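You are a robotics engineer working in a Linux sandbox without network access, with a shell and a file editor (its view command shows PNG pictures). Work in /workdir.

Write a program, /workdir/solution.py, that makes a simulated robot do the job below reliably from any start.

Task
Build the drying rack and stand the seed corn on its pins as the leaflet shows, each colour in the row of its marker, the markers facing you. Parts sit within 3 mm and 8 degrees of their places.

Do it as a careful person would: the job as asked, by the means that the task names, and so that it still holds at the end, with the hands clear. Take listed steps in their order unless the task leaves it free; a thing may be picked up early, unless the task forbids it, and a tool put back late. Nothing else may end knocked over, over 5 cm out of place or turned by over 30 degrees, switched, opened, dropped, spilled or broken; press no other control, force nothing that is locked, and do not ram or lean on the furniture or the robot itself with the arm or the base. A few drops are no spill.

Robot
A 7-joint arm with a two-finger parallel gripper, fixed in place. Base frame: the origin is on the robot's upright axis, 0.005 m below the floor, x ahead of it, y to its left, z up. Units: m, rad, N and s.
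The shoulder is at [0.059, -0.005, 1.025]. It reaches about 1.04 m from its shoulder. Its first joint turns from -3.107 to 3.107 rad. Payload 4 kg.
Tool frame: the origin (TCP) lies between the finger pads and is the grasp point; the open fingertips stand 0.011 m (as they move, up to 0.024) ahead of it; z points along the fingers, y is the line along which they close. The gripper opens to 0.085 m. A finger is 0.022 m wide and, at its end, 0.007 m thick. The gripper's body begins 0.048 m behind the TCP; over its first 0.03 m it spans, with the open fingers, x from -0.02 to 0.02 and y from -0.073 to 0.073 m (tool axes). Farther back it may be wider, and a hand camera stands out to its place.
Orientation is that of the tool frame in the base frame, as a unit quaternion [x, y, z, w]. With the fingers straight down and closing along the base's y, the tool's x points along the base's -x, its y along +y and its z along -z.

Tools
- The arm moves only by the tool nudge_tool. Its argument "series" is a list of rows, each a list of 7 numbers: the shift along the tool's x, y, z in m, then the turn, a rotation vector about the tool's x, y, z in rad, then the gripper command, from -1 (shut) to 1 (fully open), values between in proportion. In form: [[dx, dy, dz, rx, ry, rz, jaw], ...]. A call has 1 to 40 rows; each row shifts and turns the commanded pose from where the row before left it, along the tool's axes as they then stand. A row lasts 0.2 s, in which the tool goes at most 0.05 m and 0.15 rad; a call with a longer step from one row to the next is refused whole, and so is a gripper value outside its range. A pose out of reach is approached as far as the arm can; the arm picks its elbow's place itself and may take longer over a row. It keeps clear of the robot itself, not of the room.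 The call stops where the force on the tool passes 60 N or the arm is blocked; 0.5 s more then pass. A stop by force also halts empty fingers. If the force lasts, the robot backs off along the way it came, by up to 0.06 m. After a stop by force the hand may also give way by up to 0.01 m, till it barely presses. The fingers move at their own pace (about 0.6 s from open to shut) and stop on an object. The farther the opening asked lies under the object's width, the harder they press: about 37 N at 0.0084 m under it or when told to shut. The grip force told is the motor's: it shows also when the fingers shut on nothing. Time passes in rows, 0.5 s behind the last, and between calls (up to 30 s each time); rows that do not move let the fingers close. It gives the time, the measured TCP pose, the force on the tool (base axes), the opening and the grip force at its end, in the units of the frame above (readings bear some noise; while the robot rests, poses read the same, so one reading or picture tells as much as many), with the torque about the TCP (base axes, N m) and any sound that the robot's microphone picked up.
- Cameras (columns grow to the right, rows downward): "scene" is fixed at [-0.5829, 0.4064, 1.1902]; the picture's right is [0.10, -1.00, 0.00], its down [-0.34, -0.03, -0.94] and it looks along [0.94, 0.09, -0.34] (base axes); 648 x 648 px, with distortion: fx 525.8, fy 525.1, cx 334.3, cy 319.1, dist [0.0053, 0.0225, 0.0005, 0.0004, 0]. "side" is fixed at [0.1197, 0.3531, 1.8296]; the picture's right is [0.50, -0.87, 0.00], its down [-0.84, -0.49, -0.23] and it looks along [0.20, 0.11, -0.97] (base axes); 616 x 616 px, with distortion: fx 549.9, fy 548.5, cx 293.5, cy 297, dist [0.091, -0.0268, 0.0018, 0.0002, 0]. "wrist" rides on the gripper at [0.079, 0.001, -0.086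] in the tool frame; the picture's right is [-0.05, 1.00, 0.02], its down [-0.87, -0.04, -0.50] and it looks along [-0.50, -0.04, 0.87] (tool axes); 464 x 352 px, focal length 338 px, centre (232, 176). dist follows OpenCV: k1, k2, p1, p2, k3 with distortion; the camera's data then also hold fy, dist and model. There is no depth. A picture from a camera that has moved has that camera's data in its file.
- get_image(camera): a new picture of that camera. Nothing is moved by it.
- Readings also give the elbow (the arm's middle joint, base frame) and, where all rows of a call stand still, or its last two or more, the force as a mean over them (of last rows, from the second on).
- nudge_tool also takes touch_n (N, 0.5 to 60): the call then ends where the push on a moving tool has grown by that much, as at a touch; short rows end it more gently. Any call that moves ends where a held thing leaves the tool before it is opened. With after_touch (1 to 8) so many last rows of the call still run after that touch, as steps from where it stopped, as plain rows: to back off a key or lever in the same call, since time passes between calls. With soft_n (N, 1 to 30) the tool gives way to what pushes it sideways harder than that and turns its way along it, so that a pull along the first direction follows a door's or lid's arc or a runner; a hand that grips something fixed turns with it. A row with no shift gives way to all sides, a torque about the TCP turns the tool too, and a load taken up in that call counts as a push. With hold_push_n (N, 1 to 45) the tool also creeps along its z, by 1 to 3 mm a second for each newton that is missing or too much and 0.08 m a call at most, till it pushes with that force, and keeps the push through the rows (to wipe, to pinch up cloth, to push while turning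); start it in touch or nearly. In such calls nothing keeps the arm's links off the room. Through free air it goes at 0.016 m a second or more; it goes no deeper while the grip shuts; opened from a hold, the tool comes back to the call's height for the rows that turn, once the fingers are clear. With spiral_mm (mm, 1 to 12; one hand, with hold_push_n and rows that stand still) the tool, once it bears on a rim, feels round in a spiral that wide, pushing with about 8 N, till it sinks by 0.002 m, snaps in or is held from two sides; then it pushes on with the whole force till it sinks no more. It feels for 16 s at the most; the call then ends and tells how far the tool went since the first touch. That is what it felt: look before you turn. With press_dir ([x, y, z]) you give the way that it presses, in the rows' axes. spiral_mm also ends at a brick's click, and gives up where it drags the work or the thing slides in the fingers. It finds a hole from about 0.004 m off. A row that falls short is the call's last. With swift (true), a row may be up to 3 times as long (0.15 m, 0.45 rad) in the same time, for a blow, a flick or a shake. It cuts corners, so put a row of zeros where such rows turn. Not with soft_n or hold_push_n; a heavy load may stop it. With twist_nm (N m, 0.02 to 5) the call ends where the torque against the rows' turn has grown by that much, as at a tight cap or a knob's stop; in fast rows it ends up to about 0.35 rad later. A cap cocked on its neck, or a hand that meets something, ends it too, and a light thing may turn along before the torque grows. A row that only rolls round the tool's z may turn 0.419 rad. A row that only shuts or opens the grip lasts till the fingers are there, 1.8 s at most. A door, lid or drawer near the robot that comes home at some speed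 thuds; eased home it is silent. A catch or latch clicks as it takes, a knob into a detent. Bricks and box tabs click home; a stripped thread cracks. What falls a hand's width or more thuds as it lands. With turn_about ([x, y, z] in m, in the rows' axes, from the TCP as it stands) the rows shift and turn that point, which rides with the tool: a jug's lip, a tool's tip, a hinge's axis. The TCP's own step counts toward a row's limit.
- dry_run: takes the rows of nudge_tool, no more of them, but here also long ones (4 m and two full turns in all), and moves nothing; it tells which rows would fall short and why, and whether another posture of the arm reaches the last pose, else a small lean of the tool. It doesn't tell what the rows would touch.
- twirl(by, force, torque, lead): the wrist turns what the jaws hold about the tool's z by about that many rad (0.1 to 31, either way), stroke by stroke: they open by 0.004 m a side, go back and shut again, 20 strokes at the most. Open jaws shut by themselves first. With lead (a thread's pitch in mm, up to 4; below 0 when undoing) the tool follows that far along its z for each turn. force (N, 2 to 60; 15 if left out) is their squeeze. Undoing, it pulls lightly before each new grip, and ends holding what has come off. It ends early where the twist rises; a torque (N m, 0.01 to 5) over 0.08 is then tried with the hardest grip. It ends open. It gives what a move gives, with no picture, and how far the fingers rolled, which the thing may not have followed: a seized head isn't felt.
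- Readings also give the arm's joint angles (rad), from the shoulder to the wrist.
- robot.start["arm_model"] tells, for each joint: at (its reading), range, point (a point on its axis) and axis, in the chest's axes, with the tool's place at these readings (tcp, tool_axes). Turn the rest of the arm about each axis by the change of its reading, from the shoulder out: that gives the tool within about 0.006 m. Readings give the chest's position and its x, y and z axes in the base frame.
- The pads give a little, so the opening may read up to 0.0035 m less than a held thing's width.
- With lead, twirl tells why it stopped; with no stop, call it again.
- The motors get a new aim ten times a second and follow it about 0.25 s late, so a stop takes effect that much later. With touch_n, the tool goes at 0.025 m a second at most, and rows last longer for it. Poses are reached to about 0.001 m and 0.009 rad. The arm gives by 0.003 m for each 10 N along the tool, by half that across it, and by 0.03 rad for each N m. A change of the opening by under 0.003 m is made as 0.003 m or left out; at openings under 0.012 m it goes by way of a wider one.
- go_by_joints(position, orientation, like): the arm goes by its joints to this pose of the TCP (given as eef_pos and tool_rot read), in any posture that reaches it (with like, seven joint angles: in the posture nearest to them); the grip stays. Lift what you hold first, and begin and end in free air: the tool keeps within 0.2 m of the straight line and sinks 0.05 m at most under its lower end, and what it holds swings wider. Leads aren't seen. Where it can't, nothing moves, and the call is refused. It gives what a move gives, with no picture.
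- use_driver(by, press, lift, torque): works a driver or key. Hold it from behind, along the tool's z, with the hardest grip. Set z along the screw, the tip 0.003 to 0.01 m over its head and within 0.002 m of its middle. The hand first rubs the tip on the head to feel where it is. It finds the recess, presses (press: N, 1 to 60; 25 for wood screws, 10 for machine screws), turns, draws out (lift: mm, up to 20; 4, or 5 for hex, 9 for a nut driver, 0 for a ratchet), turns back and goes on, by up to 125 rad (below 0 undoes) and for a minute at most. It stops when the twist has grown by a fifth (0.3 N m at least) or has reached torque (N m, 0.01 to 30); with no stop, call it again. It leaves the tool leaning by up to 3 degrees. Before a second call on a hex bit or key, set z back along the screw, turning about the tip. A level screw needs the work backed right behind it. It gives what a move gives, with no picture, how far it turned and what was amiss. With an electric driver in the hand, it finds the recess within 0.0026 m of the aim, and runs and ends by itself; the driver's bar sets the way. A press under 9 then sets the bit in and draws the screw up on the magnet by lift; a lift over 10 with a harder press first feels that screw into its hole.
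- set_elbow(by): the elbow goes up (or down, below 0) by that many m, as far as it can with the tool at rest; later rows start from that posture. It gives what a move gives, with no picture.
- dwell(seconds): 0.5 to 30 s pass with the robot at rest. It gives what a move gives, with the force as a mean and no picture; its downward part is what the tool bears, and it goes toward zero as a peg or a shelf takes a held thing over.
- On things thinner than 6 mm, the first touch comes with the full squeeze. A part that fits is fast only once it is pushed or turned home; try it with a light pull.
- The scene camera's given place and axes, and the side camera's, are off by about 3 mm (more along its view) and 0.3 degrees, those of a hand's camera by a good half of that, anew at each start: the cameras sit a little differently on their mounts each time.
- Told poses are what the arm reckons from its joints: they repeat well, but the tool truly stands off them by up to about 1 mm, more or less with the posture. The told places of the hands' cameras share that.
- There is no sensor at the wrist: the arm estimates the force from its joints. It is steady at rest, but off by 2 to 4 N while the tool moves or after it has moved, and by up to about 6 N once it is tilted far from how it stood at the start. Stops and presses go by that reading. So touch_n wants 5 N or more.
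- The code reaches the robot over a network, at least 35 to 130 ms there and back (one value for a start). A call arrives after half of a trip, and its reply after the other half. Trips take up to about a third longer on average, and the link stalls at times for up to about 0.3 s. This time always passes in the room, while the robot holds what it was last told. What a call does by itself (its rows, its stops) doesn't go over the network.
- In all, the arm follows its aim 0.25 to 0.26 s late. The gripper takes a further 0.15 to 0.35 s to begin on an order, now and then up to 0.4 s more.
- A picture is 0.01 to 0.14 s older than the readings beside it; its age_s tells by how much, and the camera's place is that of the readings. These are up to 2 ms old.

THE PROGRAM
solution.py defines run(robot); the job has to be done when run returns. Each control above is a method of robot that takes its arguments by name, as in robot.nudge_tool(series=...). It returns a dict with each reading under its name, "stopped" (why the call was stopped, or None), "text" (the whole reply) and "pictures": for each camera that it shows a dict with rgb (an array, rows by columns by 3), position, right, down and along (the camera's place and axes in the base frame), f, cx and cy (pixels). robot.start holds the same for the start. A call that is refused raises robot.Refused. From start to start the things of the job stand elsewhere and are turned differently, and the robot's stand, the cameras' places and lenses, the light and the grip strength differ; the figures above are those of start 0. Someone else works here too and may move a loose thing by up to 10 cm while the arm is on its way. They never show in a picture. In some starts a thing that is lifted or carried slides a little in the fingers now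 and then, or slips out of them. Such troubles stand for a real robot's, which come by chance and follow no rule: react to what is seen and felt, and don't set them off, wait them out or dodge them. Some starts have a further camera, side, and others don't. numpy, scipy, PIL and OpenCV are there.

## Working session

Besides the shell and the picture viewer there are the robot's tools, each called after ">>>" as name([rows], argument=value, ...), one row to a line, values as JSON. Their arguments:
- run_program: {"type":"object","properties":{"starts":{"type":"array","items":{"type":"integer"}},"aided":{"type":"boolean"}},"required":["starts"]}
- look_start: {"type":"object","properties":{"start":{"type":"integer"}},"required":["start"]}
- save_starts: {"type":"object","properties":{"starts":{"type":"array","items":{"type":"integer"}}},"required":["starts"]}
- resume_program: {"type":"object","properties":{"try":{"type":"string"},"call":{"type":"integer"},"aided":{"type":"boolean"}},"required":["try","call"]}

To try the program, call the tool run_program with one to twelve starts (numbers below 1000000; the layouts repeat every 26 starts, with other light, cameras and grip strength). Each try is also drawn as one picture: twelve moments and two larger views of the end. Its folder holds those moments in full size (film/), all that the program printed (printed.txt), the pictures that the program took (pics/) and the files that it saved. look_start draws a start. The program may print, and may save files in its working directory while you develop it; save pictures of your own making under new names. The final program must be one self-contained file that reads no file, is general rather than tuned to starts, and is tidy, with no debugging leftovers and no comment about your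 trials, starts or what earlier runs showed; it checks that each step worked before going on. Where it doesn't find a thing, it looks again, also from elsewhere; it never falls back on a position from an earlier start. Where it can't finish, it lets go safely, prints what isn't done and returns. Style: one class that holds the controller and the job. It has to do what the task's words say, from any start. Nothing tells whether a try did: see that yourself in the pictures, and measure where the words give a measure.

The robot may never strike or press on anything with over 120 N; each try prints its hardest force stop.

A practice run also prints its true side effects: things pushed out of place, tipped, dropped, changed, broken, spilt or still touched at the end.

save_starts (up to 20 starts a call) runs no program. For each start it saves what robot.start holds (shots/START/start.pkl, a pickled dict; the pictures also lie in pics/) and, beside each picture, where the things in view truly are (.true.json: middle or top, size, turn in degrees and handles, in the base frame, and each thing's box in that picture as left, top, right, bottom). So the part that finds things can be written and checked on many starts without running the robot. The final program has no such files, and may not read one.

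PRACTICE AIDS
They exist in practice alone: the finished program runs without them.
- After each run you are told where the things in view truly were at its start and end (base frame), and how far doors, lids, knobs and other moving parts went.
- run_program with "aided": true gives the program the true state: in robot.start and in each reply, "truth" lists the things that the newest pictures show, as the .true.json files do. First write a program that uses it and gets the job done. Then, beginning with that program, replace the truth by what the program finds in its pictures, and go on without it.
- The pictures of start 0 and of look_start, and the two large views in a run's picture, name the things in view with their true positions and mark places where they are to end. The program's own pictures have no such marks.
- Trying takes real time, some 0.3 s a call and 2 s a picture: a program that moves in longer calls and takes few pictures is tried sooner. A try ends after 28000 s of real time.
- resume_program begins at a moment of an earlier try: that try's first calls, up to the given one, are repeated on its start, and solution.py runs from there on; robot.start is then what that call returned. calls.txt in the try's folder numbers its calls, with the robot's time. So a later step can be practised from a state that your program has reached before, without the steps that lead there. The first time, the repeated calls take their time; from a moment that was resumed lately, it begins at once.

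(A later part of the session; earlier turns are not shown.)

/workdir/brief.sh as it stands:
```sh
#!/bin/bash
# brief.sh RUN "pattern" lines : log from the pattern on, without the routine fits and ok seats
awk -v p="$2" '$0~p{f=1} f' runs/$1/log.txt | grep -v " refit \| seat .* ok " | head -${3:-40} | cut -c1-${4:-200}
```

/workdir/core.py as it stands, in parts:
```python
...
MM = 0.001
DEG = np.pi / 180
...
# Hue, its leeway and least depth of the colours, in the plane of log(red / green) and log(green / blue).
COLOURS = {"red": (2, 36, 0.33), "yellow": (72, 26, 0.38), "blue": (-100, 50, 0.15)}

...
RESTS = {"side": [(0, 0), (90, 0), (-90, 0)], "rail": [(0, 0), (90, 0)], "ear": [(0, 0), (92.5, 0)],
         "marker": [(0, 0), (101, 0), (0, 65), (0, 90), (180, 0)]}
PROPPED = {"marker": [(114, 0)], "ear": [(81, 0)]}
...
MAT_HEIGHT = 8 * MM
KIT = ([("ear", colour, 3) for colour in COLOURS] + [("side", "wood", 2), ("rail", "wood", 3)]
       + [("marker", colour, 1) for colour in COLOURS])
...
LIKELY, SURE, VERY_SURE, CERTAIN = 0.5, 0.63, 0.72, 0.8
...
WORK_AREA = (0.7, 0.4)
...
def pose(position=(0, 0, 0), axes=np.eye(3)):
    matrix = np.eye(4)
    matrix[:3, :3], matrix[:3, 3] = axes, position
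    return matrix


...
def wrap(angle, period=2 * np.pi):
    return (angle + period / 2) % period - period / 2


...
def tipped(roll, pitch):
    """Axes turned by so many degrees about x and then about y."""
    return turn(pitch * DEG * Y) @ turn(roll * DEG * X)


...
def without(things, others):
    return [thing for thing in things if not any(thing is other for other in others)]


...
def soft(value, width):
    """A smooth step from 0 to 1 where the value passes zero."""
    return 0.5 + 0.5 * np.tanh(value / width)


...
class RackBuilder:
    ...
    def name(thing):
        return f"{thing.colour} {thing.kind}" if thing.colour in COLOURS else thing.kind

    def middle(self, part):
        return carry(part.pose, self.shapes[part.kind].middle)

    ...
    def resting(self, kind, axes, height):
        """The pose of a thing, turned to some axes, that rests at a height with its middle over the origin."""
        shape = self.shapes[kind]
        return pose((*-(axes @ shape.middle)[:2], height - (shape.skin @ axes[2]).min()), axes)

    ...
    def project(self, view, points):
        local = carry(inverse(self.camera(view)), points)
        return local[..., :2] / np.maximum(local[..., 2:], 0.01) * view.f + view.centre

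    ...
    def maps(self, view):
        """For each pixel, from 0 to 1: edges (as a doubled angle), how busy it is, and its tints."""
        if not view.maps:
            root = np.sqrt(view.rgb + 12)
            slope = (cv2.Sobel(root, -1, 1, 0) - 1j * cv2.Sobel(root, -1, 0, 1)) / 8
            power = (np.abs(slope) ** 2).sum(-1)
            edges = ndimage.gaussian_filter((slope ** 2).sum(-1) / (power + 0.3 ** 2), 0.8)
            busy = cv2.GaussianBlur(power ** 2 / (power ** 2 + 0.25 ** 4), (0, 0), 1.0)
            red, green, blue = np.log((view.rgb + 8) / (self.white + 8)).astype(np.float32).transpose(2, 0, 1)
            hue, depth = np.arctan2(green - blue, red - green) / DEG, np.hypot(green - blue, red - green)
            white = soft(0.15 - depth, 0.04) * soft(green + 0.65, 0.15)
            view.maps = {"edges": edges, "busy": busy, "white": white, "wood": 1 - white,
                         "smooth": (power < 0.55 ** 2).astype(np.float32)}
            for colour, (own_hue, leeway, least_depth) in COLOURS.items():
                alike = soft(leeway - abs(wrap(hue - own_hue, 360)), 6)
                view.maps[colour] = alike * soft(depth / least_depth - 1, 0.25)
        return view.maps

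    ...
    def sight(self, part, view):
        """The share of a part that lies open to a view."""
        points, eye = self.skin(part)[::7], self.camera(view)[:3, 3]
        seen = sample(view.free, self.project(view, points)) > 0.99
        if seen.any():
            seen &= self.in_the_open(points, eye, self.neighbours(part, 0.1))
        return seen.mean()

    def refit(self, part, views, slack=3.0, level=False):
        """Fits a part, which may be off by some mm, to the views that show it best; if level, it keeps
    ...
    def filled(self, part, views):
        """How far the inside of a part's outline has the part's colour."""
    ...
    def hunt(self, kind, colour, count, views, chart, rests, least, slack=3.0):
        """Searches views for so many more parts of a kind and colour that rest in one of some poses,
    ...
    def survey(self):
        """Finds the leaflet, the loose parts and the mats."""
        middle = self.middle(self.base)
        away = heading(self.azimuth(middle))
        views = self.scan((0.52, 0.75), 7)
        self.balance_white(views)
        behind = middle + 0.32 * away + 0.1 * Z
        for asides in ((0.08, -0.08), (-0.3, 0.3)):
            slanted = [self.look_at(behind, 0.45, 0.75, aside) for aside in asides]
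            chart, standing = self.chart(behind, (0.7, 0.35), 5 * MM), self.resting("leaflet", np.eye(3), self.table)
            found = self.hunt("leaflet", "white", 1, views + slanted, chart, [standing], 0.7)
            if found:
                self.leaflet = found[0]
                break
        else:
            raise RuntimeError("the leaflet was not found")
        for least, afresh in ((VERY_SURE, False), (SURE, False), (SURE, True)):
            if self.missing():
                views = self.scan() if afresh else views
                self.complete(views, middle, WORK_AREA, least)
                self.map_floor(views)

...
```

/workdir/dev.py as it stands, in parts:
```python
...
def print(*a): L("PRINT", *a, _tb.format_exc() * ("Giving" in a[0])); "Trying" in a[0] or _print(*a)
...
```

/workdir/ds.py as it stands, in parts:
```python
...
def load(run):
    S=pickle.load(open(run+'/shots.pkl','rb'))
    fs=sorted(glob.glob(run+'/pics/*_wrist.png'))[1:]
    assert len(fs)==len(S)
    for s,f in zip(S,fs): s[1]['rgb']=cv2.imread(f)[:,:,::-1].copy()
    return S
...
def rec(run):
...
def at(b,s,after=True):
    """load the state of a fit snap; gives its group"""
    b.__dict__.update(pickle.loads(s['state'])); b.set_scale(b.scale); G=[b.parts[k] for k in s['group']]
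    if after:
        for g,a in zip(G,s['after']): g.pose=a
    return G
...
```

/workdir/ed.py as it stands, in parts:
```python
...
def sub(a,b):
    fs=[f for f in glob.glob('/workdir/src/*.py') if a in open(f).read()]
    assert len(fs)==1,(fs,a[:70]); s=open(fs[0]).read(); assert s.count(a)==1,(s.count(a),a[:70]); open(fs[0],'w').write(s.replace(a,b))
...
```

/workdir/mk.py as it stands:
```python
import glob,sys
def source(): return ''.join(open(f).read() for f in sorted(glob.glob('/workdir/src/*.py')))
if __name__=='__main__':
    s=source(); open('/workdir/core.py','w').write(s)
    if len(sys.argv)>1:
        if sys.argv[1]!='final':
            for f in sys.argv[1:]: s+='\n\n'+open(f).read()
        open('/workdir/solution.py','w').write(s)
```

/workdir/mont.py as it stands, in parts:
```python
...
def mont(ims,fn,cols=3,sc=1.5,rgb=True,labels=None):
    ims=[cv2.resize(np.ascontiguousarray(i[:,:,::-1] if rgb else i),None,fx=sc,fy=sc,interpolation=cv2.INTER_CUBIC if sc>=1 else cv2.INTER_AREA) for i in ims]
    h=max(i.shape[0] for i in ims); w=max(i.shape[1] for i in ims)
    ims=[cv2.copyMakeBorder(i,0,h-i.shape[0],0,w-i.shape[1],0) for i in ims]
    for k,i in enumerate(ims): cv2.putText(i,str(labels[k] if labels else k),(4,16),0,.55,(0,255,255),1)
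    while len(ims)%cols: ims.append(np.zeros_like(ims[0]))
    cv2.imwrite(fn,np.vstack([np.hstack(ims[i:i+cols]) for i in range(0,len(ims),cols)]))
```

```bash
cd /workdir && cat t_hue5.py; cat ed.py; ./brief.sh 023_start2046 "FILL 10" 90
```

```text
from ds import *
import core,sys
D=pickle.load(open('hue.pkl','rb')); R={}
VAR={'old':(0,dict(red=(2,36,.33),yellow=(72,26,.38),blue=(-100,50,.15))),
     'A':(1,dict(red=(0,65,.46),yellow=(76,26,.38),blue=(-95,65,.14))),
     'B':(1,dict(red=(0,60,.40),yellow=(78,24,.36),blue=(-90,65,.12)))}
def recolour(b,v,cos,C):
    m=b.maps(v); r,g,u=np.log((v.rgb+8)/(b.white+8)).astype('f4').transpose(2,0,1); hue,depth=np.arctan2(g-u,r-g)/DEG,np.hypot(g-u,r-g)
    for c,(h,l,d) in C.items():
        off=abs(wrap(hue-h,360)); m[c]=(soft(l-off,6)*soft(depth*(np.cos(off*DEG) if cos else 1)/d-1,.25)).astype('f4')
keys=list(D)[int(sys.argv[1])::2]
for key in keys:
    r=D[key][2]; b,V,snaps=rec(r)
    c=[s for s in snaps if s['who']==['track_rack','find_rack'] and s['r']>.6 and (key!='2036' or s['n']<800)]
    if not c: continue
    for where,s,ids in (('survey',c[0],range(9,23)),('rack',max(c,key=lambda s:len(s['group'])),None)):
        at(b,s); views=[V[i] for i in ids or s['views']]
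        for name,var in VAR.items():
            for v in views: recolour(b,v,*var)
            for p in b.parts:
                if p.colour in COLOURS and bool(p.seat)==(where=='rack'):
                    p0=p.pose; R.setdefault((where,p.kind,p.colour),{}).setdefault(name,[]).append((b.refit(p,views),key)); p.pose=p0
pickle.dump(R,open('o%s'%sys.argv[1],'wb'))
import glob
def sub(a,b):
    fs=[f for f in glob.glob('/workdir/src/*.py') if a in open(f).read()]
    assert len(fs)==1,(fs,a[:70]); s=open(fs[0]).read(); assert s.count(a)==1,(s.count(a),a[:70]); open(fs[0],'w').write(s.replace(a,b))
def meth(name,new):
    """replace a whole method/function (new may be '' or hold several)"""
    import re
    for f in glob.glob('/workdir/src/*.py'):
        s=open(f).read(); m=re.search(r'^( *)(@staticmethod\n *)?def %s\(.*\n((\1 .*)?\n)*'%name,s,re.M)
        if m:
            new=new.strip('\n'); open(f,'w').write(s[:m.start()]+(new+('\n\n' if m.group(1) else '\n\n\n') if new else '')+s[m.end():]); return
    assert 0,name
485 772s === FILL 10 blue ear try 1 s#36
492 784s pick s#37 blue ear [739.6 332.2 744.0 | yaw -30.23 tilt 0.02] sure 0.77 cost 0.5 gap 40/19 lean 20/20 strain 0.0/0.0 [-1. -5. 54.]
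499 798s PRINT Trying again: the fingers did not get hold of the blue ear. 
504 805s === FILL 10 blue ear try 2 s#38
512 816s pick s#39 blue ear [739.6 332.5 743.9 | yaw -30.23 tilt 0.02] sure 0.76 cost 0.5 gap 40/19 lean 20/20 strain 0.0/0.0 [-4. -2. 54.]
521 832s   held w 28.9 40.8
523 837s   hold f#883 v155 foot [0. 0. 0.] rot 0.0 TRUE[-0.8 -0.5 -1. ] t1 -> TRUE[-0.8 -0.5 -1. ] t1
526 843s   lower short 1.0 xy [-0.4  0.5] F [0.5, 1.9, 0.8] 
534 855s === FILL 11 yellow ear try 1 s#40
542 866s pick s#41 yellow ear [534.7 164.1 751.3 | yaw -30.23 tilt 0.04] sure 0.79 cost 0.0 gap 32/10 lean 0/0 strain 0.0/0.0 [ 0.  0. 55.]
551 884s   held w 28.9 41.1
553 887s   hold f#901 v162 foot [0. 0. 0.] rot 0.0 TRUE[ 0.6 -0.2 -0.8] t1 -> TRUE[ 0.6 -0.2 -0.8] t1
556 893s   lower short 1.6 xy [ 0.2 -0.1] F [1.1, 0.3, 0.2] 
564 905s === FILL 12 yellow ear try 1 s#42
571 914s pick s#43 yellow ear [623.8 384.2 751.4 | yaw -30.23 tilt 0.04] sure 0.80 cost 0.3 gap 18/7 lean 10/10 strain 0.0/0.0 [ 1. -2. 55.]
580 930s   held w 28.9 40.7
583 934s   hold f#916 v169 foot [0. 0. 0.] rot 0.0 TRUE[ 0.3 -0.6 -0.8] t0 -> TRUE[ 0.3 -0.6 -0.8] t0
586 940s   lower short 1.5 xy [1.  0.3] F [0.8, 0.3, 0.2] 
594 951s === FILL 13 yellow ear try 1 s#44
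633 1000s hunt s#45 ear yellow 1 v172-189 [] MISSING
633 1000s hunt s#46 ear yellow 1 v172-189 [] MISSING
633 1000s PRINT Trying again: no yellow ear is within reach. 
638 1028s === FILL 13 yellow ear try 7 s#47
676 1073s hunt s#48 ear yellow 1 v192-209 [] MISSING
676 1073s hunt s#49 ear yellow 1 v192-209 [] MISSING
676 1073s PRINT Trying again: no yellow ear is within reach. 
681 1098s === FILL 13 yellow ear try 13 s#50
719 1146s hunt s#51 ear yellow 1 v212-229 [] MISSING
719 1146s hunt s#52 ear yellow 1 v212-229 [] MISSING
719 1146s PRINT Trying again: no yellow ear is within reach. 
724 1170s === FILL 13 yellow ear try 19 s#53
761 1216s hunt s#54 ear yellow 1 v232-249 [] MISSING
761 1216s hunt s#55 ear yellow 1 v232-249 ['0.55'] 
768 1250s pick s#56 yellow ear [764.1 279.7 743.8 | yaw -35.17 tilt 0.05] sure 0.68 cost 0.5 gap 39/13 lean 20/20 strain 0.0/0.0 [-4. -2. 54.]
777 1266s   held w 29.6 40.7
780 1272s   hold f#2132 v254 foot [0. 0. 0.] rot 0.0 TRUE[ 0.3 -1.3 -0.6] t1 -> TRUE[ 0.3 -1.3 -0.6] t1
783 1278s   lower short 0.3 xy [-0.4  0.4] F [0.0, 1.0, -0.2] 
791 1290s === FILL 14 red ear try 1 s#57
799 1302s pick s#58 red ear [518.0 62.4 743.5 | yaw -30.23 tilt 0.05] sure 0.83 cost 0.0 gap 40/11 lean 0/0 strain 0.0/0.0 [ 0.  0. 55.]
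808 1321s   held w 29.3 40.5
811 1327s   hold f#2147 v261 foot [0. 0. 0.] rot 0.0 TRUE[ 0.4  0.1 -1.5] t1 -> TRUE[ 0.4  0.1 -1.5] t1
814 1332s   lower short 2.5 xy [0.1 0.3] F [0.0, 0.1, -1.4] 
822 1343s === FILL 15 red ear try 1 s#59
829 1353s pick s#60 red ear [566.4 343.2 751.7 | yaw -30.23 tilt 0.02] sure 0.70 cost 0.3 gap 40/6 lean 0/0 strain 0.0/0.0 [ 0.  0. 55.]
838 1370s   held w 28.9 40.5
841 1374s   hold f#2165 v268 foot [0. 0. 0.] rot 0.0 TRUE[ 0.5 -0.1 -0.1] t0 -> TRUE[ 0.5 -0.1 -0.1] t0
841 1374s   f#2165 track_rack base v268 0.60 d [-0.3 -0.7  0.1] [0. 0. 0.] TRUE[ 0.2 -0.5 -1. ] t0
844 1380s   lower short 0.8 xy [0.3 0.4] F [1.4, 0.4, -1.1] 
852 1392s === FILL 16 red ear try 1 s#61
859 1403s pick s#62 red ear [666.9 203.6 751.4 | yaw -30.23 tilt 0.01] sure 0.74 cost 0.2 gap 40/11 lean 10/10 strain 0.0/0.0 [ 1. -2. 55.]
868 1420s   held w 28.5 40.8
871 1424s   hold f#2182 v275 foot [0. 0. 0.] rot 0.0 TRUE[-0.1 -1.  -1. ] t0 -> TRUE[-0.1 -1.  -1. ] t0
874 1430s   lower short 1.8 xy [-0.1 -0.1] F [1.4, 1.3, -0.4] 
882 1443s PRINT The rack is built and filled. 
882 1443s real 1508 cpu 195
```

```bash
cd /workdir && cat ds.py && grep -n "hunt" runs/023_start2046/log.txt | head -40; ls runs/023_start2046 | head; cat mont.py | head -30
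```

```text
import pickle,glob,cv2,numpy as np,os
from core import *
from mont import mont
np.set_printoptions(precision=2,suppress=True,linewidth=200)
def load(run):
    S=pickle.load(open(run+'/shots.pkl','rb'))
    fs=sorted(glob.glob(run+'/pics/*_wrist.png'))[1:]
    assert len(fs)==len(S)
    for s,f in zip(S,fs): s[1]['rgb']=cv2.imread(f)[:,:,::-1].copy()
    return S
RUNS=sorted(glob.glob('runs/005_*'))
class Fake:
    def __init__(s): s.start=pickle.load(open('/workdir/shots/0/start.pkl','rb'))
    def get_image(s,camera): return s.start
def mkb(): return RackBuilder(Fake())
def kind_of(t): return [k for k in ("base", "side", "rail", "marker", "ear") if k in t["name"]][0]
def col_of(t): return ([c for c in COLOURS if t["name"].startswith(c)] + ["wood"])[0]
def true_part(b,t):
    kind=kind_of(t); R = turn(Z * (t["yaw"] + (90 if kind == "side" else 0)) * DEG)
    p=b.new_part(kind, pose(np.array(t["centre"]) - b.shapes[kind].middle[2] * Z, R), col_of(t)); p.tilt=t['tilt']; p.centre=np.array(t['centre']); return p
def scene(r,cal=True):
    """builder, views (with .name), true parts"""
    S=load(r); b=mkb(); V=[]
    for n,p,o,t in S:
        v=b.make_view(p,pose(o['eef_pos'],Rotation.from_quat(o['tool_rot']).as_matrix()),o['gripper_width']); v.name=n; v.id=len(V); V.append(v)
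    b.mount=inverse(V[0].tool)@V[0].told
    T=[]
    for s in S:
        for t in s[3]:
            if not any(u['name']==t['name'] and norm(np.subtract(u['centre'],t['centre']))<.015 for u in T): T.append(t)
    T.sort(key=lambda t:'base' not in t['name'])
    b.set_scale(T[0]['size'][0]/.32); P=[true_part(b,t) for t in T]
    if cal: b.calibrate(P[0],[v for v in V if v.name in('cal','survey')])
    return b,V,P
def draw(b,v,parts,sc=2,col=(0,255,0),crop=None):
    im=cv2.resize(v.rgb,None,fx=sc,fy=sc,interpolation=cv2.INTER_CUBIC).clip(0,255).astype('u1')
    for p in parts:
        pts,_=b.outline(p,v,[])
        for u in (b.project(v,pts)+.5)*sc-.5: cv2.circle(im,tuple(np.clip(u,-9,9999).round().astype(int).tolist()),1 if sc>1.5 else 0,col,-1)
    if crop:
        c=(b.project(v,b.middle(parts[0]))*sc); im=cv2.getRectSubPix(im,(crop,crop),tuple(map(float,c)))
    return im
def rec(run):
    meta,snaps=pickle.load(open(run+'/rec.pkl','rb')); b=mkb()
    fs=sorted(glob.glob(run+'/pics/*_wrist.png'),key=lambda f:int(os.path.basename(f).split('_')[0]))[-len(meta):]
    class Vs(dict):
        def __missing__(s,i):
            p,tool,op,truth,n=meta[i]; p=dict(p,rgb=cv2.imread(fs[i])[:,:,::-1]); v=b.make_view(p,tool,op); v.id=i; v.truth=truth; v.n=n; v.raw=p['rgb']; s[i]=v; return v
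    V=Vs(); V.count=len(meta); b.mount=inverse(V[0].tool)@V[0].told
    if snaps: b.camera_fix=snaps[-1]['fix']; b.set_scale(snaps[-1]['scale'])
    return b,V,snaps
def setwhite(b,S):
    px=np.vstack([v.rgb[v.free>0][::17] for v in S]); m=px.min(1); lo,hi=np.percentile(m,(85,97)); b.white=np.median(px[(m>=lo)&(m<=hi)],0)
def at(b,s,after=True):
    """load the state of a fit snap; gives its group"""
    b.__dict__.update(pickle.loads(s['state'])); b.set_scale(b.scale); G=[b.parts[k] for k in s['group']]
    if after:
        for g,a in zip(G,s['after']): g.pose=a
    return G
def truth_of(b,v,p):
    T=[t for t in v.truth or [] if p.kind in t['name']]
    t=min(T,key=lambda t:norm(t['centre']-b.middle(p)),default=None)
    return t if t and norm(t['centre']-b.middle(p))<.03 else None
22:57 97s hunt s#0 leaflet white 1 v9-24 ['0.91'] 
88:57 97s hunt s#1 ear red 3 v9-22 ['0.83', '0.83', '0.81'] 
161:57 97s hunt s#2 ear yellow 3 v9-22 ['0.92'] MISSING
223:57 97s hunt s#3 ear blue 3 v9-22 ['0.78', '0.75', '0.74'] 
265:57 97s hunt s#4 side wood 2 v9-22 [] MISSING
314:57 97s hunt s#5 rail wood 3 v9-22 ['0.84', '0.83', '0.81'] 
387:57 97s hunt s#6 marker red 1 v9-22 ['0.77'] 
460:57 97s hunt s#7 marker yellow 1 v9-22 ['0.83'] 
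524:57 97s hunt s#8 marker blue 1 v9-22 ['0.79'] 
579:57 97s hunt s#9 ear yellow 2 v9-22 ['0.65'] MISSING
621:57 97s hunt s#10 side wood 2 v9-22 ['0.71', '0.69'] 
659:100 180s hunt s#11 ear yellow 1 v25-42 [] MISSING
1072:633 1000s hunt s#45 ear yellow 1 v172-189 [] MISSING
1309:633 1000s hunt s#46 ear yellow 1 v172-189 [] MISSING
1386:676 1073s hunt s#48 ear yellow 1 v192-209 [] MISSING
1623:676 1073s hunt s#49 ear yellow 1 v192-209 [] MISSING
1700:719 1146s hunt s#51 ear yellow 1 v212-229 [] MISSING
1937:719 1146s hunt s#52 ear yellow 1 v212-229 [] MISSING
2013:761 1216s hunt s#54 ear yellow 1 v232-249 [] MISSING
2248:761 1216s hunt s#55 ear yellow 1 v232-249 ['0.55'] 
calls.txt
film
film.png
log.txt
pics
printed.txt
rec.pkl
solution.py
states.pkl
import cv2,numpy as np
def mont(ims,fn,cols=3,sc=1.5,rgb=True,labels=None):
    ims=[cv2.resize(np.ascontiguousarray(i[:,:,::-1] if rgb else i),None,fx=sc,fy=sc,interpolation=cv2.INTER_CUBIC if sc>=1 else cv2.INTER_AREA) for i in ims]
    h=max(i.shape[0] for i in ims); w=max(i.shape[1] for i in ims)
    ims=[cv2.copyMakeBorder(i,0,h-i.shape[0],0,w-i.shape[1],0) for i in ims]
    for k,i in enumerate(ims): cv2.putText(i,str(labels[k] if labels else k),(4,16),0,.55,(0,255,255),1)
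    while len(ims)%cols: ims.append(np.zeros_like(ims[0]))
    cv2.imwrite(fn,np.vstack([np.hstack(ims[i:i+cols]) for i in range(0,len(ims),cols)]))
```

```bash
cd /workdir && export OMP_NUM_THREADS=1 && cat > e.py <<'EOF'
from ed import *
sub('COLOURS = {"red": (2, 36, 0.33), "yellow": (72, 26, 0.38), "blue": (-100, 50, 0.15)}',
    'COLOURS = {"red": (0, 60, 0.39), "yellow": (78, 24, 0.36), "blue": (-90, 65, 0.12)}')
sub('''                alike = soft(leeway - abs(wrap(hue - own_hue, 360)), 6)
                view.maps[colour] = alike * soft(depth / least_depth - 1, 0.25)
''','''                off = abs(wrap(hue - own_hue, 360))
                view.maps[colour] = soft(leeway - off, 6) * soft(depth * np.cos(off * DEG) / least_depth - 1, 0.25)
''')
EOF
python3 e.py && python3 mk.py && cat > t.py <<'EOF'
from ds import *
b,V,snaps=rec('runs/023_start2046')
s=[s for s in snaps if s['n']>=762 and 'inspect' in s['who']]
for q in s[:6]:
    G=at(b,q); print(q['n'],q['views'],q['r'],b.name(G[0]),G[0].pose[:3,3])
q=[q for q in s if at(b,q)[0].colour=='yellow'][-1]; p=at(b,q)[0]
ims=[];lab=[]
for ids in (range(9,23),range(232,250),q['views']):
    vs=[V[i] for i in ids]; sg=[b.sight(p,v) for v in vs]
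    for i in np.argsort(sg)[::-1][:4]:
        if sg[i]>.2:
            c=b.project(vs[i],b.middle(p)); ims.append(cv2.getRectSubPix(np.ascontiguousarray(vs[i].raw),(130,130),tuple(map(float,c)))); lab.append(vs[i].id)
    p0=p.pose; print(b.refit(p,vs), b.filled(p,vs)); p.pose=p0
print(V[9].maps['yellow'].dtype)
mont(ims,'v/a.png',4,2.5,labels=lab)
EOF
python3 t.py
```

```text
Traceback (most recent call last):
  File "/workdir/t.py", line 6, in <module>
    q=[q for q in s if at(b,q)[0].colour=='yellow'][-1]; p=at(b,q)[0]
      ~~~~~~~~~~~~~~~~~~~~~~~~~~~~~~~~~~~~~~~~~~~~~^^^^
IndexError: list index out of range
```

View /workdir/v/a.png

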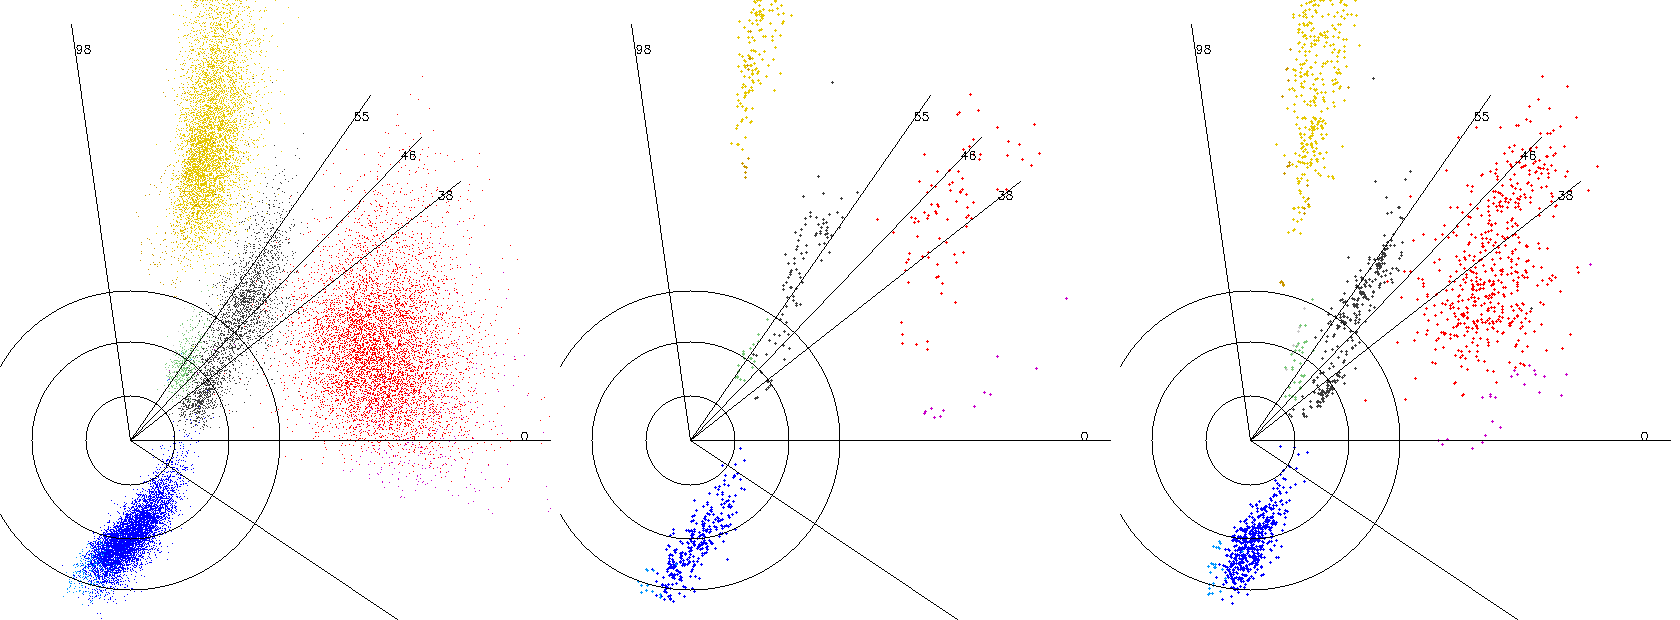

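```bash
cd /workdir && export OMP_NUM_THREADS=1 && sed -i "s/s\['n'\]>=762 and 'inspect' in s\['who'\]/762<=s['n']<=770/" t.py && python3 t.py
```

```text
768 [252, 251, 250] 0.9107257952303413 red ear [0.67 0.2  0.75]
768 [252, 251, 250] 0.9001321524691864 red ear [0.67 0.2  0.75]
768 [252, 251, 250] 0.7052993495339315 yellow ear [0.76 0.28 0.74]
768 [252, 251, 250] 0.704092383150586 yellow ear [0.76 0.28 0.74]
0.575132816774954 0.9612042823942696
0.5525886843298459 0.982587252671902
0.6876909122428261 0.9308914388379743
float32
```

View /workdir/v/a.png

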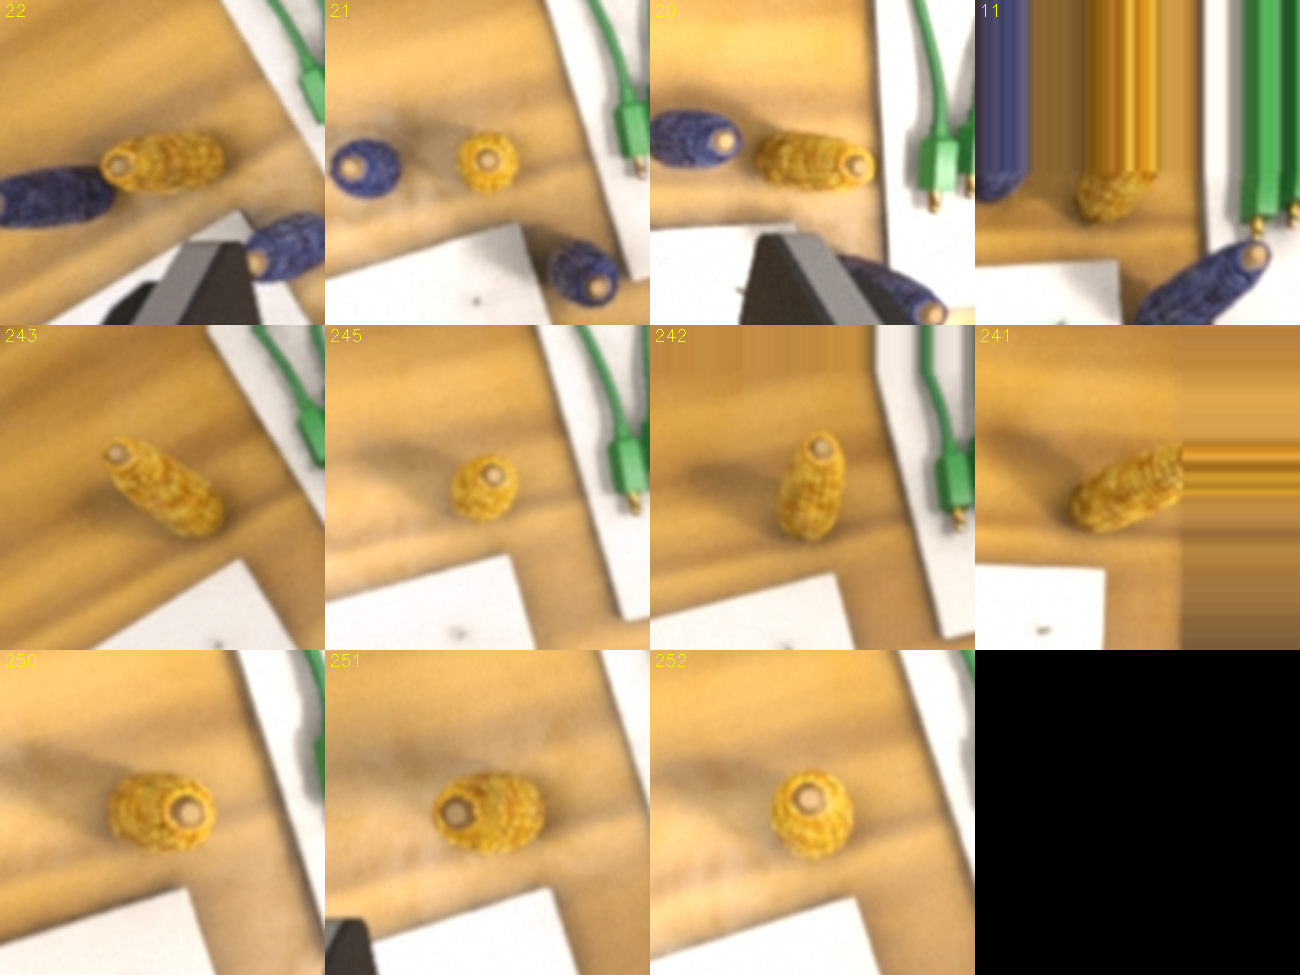

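```bash
cd /workdir && export OMP_NUM_THREADS=1 && cat > t_fp.py <<'EOF'
from ds import *
import core,sys
runs=(sorted(glob.glob('runs/023_*'))+sorted(glob.glob('runs/021_*')))[int(sys.argv[1])::2]
for r in runs:
    b,V,snaps=rec(r); states,floor=pickle.load(open(r+'/states.pkl','rb'))
    c=[s for s in snaps if s['who']==['track_rack','find_rack']]
    at(b,c[0]); b.floor=floor; b.seats=[]; views=[V[i] for i in range(9,23)]
    chart=b.chart(b.middle(b.base),WORK_AREA,2*MM); out=[]
    need=b.proof_needed; b.proof_needed=lambda p: 0 if need(p)<.6 else need(p)
    for kind,colour,n in KIT:
        if colour=='wood': continue
        tr=[]
        for p in b.parts:
            if (p.kind,p.colour)==(kind,colour): p0=p.pose; tr.append(b.refit(p,views)); p.pose=p0
        rests=[b.resting(kind,tipped(*rest),b.table+g) for rest,g in product(RESTS[kind]+PROPPED.get(kind,[]),(0,MAT_HEIGHT))]
        F=b.hunt(kind,colour,1,views,chart,rests,0); b.parts=without(b.parts,F)
        out.append("%s%s %d %.2f/%.2f"%(colour[0],kind[0],len(tr),min(tr,default=0),b.refit(F[0],views) if F else 0))
    print(r[-9:],' '.join(out),flush=True)
EOF
(python3 t_fp.py 0 > o0 2>&1 & python3 t_fp.py 1 > o1 2>&1; wait); cat o0 o1
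```

```text
start2028 re 3 0.85/0.00 ye 3 0.84/0.37 be 3 0.82/0.00 rm 1 0.85/0.00 ym 1 0.83/0.36 bm 1 0.82/0.00
start2035 re 3 0.81/0.24 ye 3 0.86/0.00 be 3 0.81/0.00 rm 1 0.82/0.00 ym 1 0.79/0.00 bm 1 0.74/0.16
start2037 re 3 0.86/0.00 ye 3 0.89/0.00 be 3 0.86/0.00 rm 1 0.85/0.34 ym 1 0.90/0.00 bm 1 0.87/0.00
start2040 re 3 0.81/0.00 ye 3 0.90/0.00 be 3 0.83/0.00 rm 1 0.85/0.00 ym 1 0.86/0.00 bm 1 0.86/0.00
start2044 re 3 0.81/0.32 ye 3 0.89/0.00 be 3 0.81/0.00 rm 1 0.79/0.34 ym 1 0.83/0.00 bm 1 0.85/0.00
start2047 re 3 0.83/0.00 ye 3 0.78/0.27 be 3 0.81/0.00 rm 1 0.83/0.00 ym 1 0.85/0.34 bm 1 0.83/0.48
1_start72 re 3 0.87/0.33 ye 3 0.93/0.00 be 3 0.85/0.00 rm 1 0.88/0.00 ym 1 0.85/0.22 bm 1 0.89/0.00
1_start74 re 3 0.84/0.00 ye 3 0.88/0.00 be 3 0.84/0.00 rm 1 0.86/0.16 ym 1 0.84/0.00 bm 1 0.85/0.00
1_start76 re 3 0.79/0.00 ye 3 0.63/0.48 be 3 0.79/0.00 rm 1 0.77/0.00 ym 1 0.79/0.40 bm 1 0.83/0.00
1_start78 re 3 0.83/0.10 ye 3 0.89/0.00 be 3 0.82/0.00 rm 1 0.86/0.30 ym 1 0.85/0.00 bm 1 0.84/0.00
1_start80 re 3 0.88/0.00 ye 3 0.87/0.00 be 3 0.86/0.00 rm 1 0.88/0.00 ym 1 0.88/0.49 bm 1 0.86/0.00
1_start82 re 3 0.79/0.00 ye 3 0.88/0.00 be 3 0.82/0.23 rm 1 0.80/0.00 ym 1 0.84/0.00 bm 1 0.85/0.00
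start2030 re 3 0.85/0.00 ye 3 0.76/0.44 be 3 0.81/0.00 rm 1 0.84/0.00 ym 1 0.83/0.53 bm 1 0.88/0.00
start2036 re 3 0.85/0.00 ye 3 0.91/0.00 be 3 0.84/0.13 rm 1 0.84/0.00 ym 1 0.86/0.00 bm 1 0.84/0.00
start2038 re 3 0.81/0.00 ye 3 0.84/0.29 be 3 0.85/0.00 rm 1 0.84/0.00 ym 1 0.83/0.47 bm 1 0.86/0.00
start2041 re 3 0.79/0.00 ye 3 0.85/0.00 be 3 0.83/0.00 rm 1 0.78/0.02 ym 1 0.82/0.00 bm 1 0.81/0.00
start2046 re 3 0.80/0.00 ye 2 0.66/0.59 be 3 0.76/0.42 rm 1 0.75/0.00 ym 1 0.83/0.47 bm 1 0.81/0.44
start2049 re 3 0.83/0.00 ye 3 0.84/0.39 be 3 0.75/0.00 rm 1 0.86/0.00 ym 1 0.81/0.42 bm 1 0.84/0.00
1_start73 re 3 0.86/0.00 ye 3 0.89/0.00 be 3 0.76/0.08 rm 1 0.83/0.00 ym 1 0.82/0.00 bm 1 0.83/0.00
1_start75 re 3 0.83/0.00 ye 3 0.90/0.00 be 3 0.82/0.00 rm 1 0.83/0.00 ym 1 0.75/0.00 bm 1 0.81/0.00
1_start77 re 3 0.83/0.22 ye 3 0.90/0.00 be 3 0.84/0.00 rm 1 0.84/0.23 ym 1 0.84/0.00 bm 1 0.84/0.00
1_start79 re 3 0.80/0.00 ye 3 0.73/0.24 be 3 0.81/0.00 rm 1 0.78/0.00 ym 1 0.80/0.37 bm 1 0.85/0.00
1_start81 re 3 0.87/0.00 ye 3 0.67/0.39 be 3 0.84/0.00 rm 1 0.87/0.01 ym 1 0.88/0.62 bm 1 0.88/0.00
1_start83 re 3 0.82/0.00 ye 3 0.90/0.00 be 3 0.80/0.00 rm 1 0.84/0.20 ym 1 0.79/0.00 bm 1 0.77/0.00
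```

```bash
cd /workdir && cat > e.py <<'EOF'
from ed import *
sub('((VERY_SURE, False), (SURE, False), (SURE, True)):','((VERY_SURE, False), (SURE, False), (SURE, True), (LIKELY, False)):')
EOF
python3 e.py; sed -n 494,500p runs/023_start2046/calls.txt | cut -c1-260; ./brief.sh 023_start2044 "FILL 5" 60 230
```

```text
494 788.7 s nudge_tool
495 790.8 s nudge_tool
496 790.9 s get_image
497 792.5 s nudge_tool
498 796.1 s nudge_tool
499 797.7 s nudge_tool
500 801.9 s nudge_tool
319 506s === FILL 5 red marker try 1 s#22
320 517s    >> nudge_tool {} stops so far: 2
321 518s    >> nudge_tool {} stops so far: 2
323 520s    >> nudge_tool {} stops so far: 2
325 522s    >> nudge_tool {} stops so far: 2
326 523s    >> nudge_tool {} stops so far: 2
327 523s pick s#23 red marker [458.5 184.6 756.8 | yaw -7.91 tilt 101.03] sure 0.80 cost 4.0 gap 10/40 lean 51/50 strain 0.8/0.0 [ 0. 21. 41.]
328 528s    >> nudge_tool {} stops so far: 2
329 529s    >> nudge_tool {} stops so far: 2
330 531s    >> nudge_tool {} stops so far: 2
332 532s    >> nudge_tool {} stops so far: 2
333 533s    >> nudge_tool {'touch_n': 9} stops so far: 2
334 535s    >> nudge_tool {} stops so far: 2
335 537s    >> nudge_tool {} stops so far: 2
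336 538s    >> nudge_tool {} stops so far: 2
336 538s   held w 40.0 34.1
337 546s    >> nudge_tool {} out of reach, approached as far as the arm can: row 22 (row 22: joint 7 at its end (1 is at the shoulder); short by 0.009 m and 0.07 rad) / stops so far: 2
337 546s UNWIND [ 1.44  0.57 -0.29  2.02 -1.55 -0.77  3.07] travel
338 547s    >> nudge_tool {} out of reach, approached as far as the arm can: row 1 (row 1: joint 7 at its end (1 is at the shoulder); short by 0.028 m and 0.0 rad) / stops so far: 2
338 547s REFUSED go_by_joints it found no way there; nothing moved
339 548s    >> set_elbow {'by': 0.3} out of reach, approached as far as the arm can: row 1 / stops so far: 2
340 549s    >> nudge_tool {} out of reach, approached as far as the arm can: row 2 (row 2: joint 7 at its end (1 is at the shoulder); short by 0.01 m and 0.087 rad) / stops so far: 2
341 550s    >> nudge_tool {} out of reach, approached as far as the arm can: row 3 (row 3: joint 7 at its end (1 is at the shoulder); short by 0.019 m and 0.087 rad) / stops so far: 2
341 550s UNWIND [ 1.28  0.58 -0.53  2.   -1.58 -0.89  3.06] travel
342 552s    >> nudge_tool {} out of reach, approached as far as the arm can: row 1 (row 1: joint 7 at its end (1 is at the shoulder); short by 0.033 m and 0.0 rad) / stops so far: 2
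342 552s REFUSED go_by_joints it found no way there; nothing moved
343 553s    >> set_elbow {'by': 0.3} out of reach, approached as far as the arm can: row 1 / stops so far: 2
344 554s    >> nudge_tool {} out of reach, approached as far as the arm can: row 1 (row 1: joint 7 at its end (1 is at the shoulder); short by 0.005 m and 0.035 rad) / stops so far: 2
344 554s PRINT Trying again: the arm did not get to its goal. 
345 555s    >> nudge_tool {} out of reach, approached as far as the arm can: row 3 (row 3: joint 7 at its end (1 is at the shoulder); short by 0.018 m and 0.087 rad) / stops so far: 2
345 555s UNWIND [ 1.06  0.69 -0.91  1.98 -1.51 -1.15  3.05] travel
346 556s    >> nudge_tool {} out of reach, approached as far as the arm can: row 1 (row 1: joint 7 at its end (1 is at the shoulder); short by 0.012 m and 0.035 rad) / stops so far: 2
346 556s REFUSED go_by_joints it found no way there; nothing moved
347 558s    >> set_elbow {'by': 0.3} out of reach, approached as far as the arm can: row 1 / stops so far: 2
348 562s    >> nudge_tool {} stops so far: 2
349 566s    >> nudge_tool {} out of reach, approached as far as the arm can: row 12 (row 12: joint 6, 7 at its end (1 is at the shoulder); short by 0.008 m and 0.087 rad) / stops so far: 2
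349 566s UNWIND [ 1.09  0.94 -1.71  1.11 -1.77 -2.05  3.06] travel
350 566s    >> nudge_tool {} stops so far: 2
350 566s REFUSED go_by_joints it found no way there; nothing moved
351 567s    >> set_elbow {'by': 0.3} out of reach, approached as far as the arm can: row 1 / stops so far: 2
352 570s    >> nudge_tool {} stops so far: 2
352 570s PRINT While setting a part down: the arm did not get to its goal. 
353 574s    >> nudge_tool {} stops so far: 2
354 575s    >> nudge_tool {} out of reach, approached as far as the arm can: row 3 (row 3: joint 6, 7 at its end (1 is at the shoulder); short by 0.02 m and 0.0 rad) / stops so far: 2
354 575s UNWIND [-0.35  1.81 -2.95  1.93 -1.78 -2.05  3.06] travel
355 576s    >> nudge_tool {} stops so far: 2
355 576s REFUSED go_by_joints it found no way there; nothing moved
356 577s    >> set_elbow {'by': 0.3} out of reach, approached as far as the arm can: row 1 / stops so far: 2
357 581s    >> nudge_tool {} stops so far: 2
358 585s    >> nudge_tool {} stops so far: 2
359 586s    >> nudge_tool {} out of reach, approached as far as the arm can: row 3 (row 3: joint 6, 7 at its end (1 is at the shoulder); short by 0.011 m and 0.0 rad) / stops so far: 2
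359 586s UNWIND [-0.35  1.84 -2.94  1.95 -1.77 -2.05  3.06] travel
360 587s    >> nudge_tool {} stops so far: 2
360 587s REFUSED go_by_joints it found no way there; nothing moved
361 588s    >> set_elbow {'by': 0.3} out of reach, approached as far as the arm can: row 1 / stops so far: 2
362 592s    >> nudge_tool {} stops so far: 2
362 592s PRINT While setting a part down: the arm did not get to its goal. 
363 601s    >> nudge_tool {'touch_n': 8} stops so far: 2
364 610s    >> nudge_tool {'touch_n': 8} stops so far: 2
365 611s    >> nudge_tool {} stops so far: 2
```

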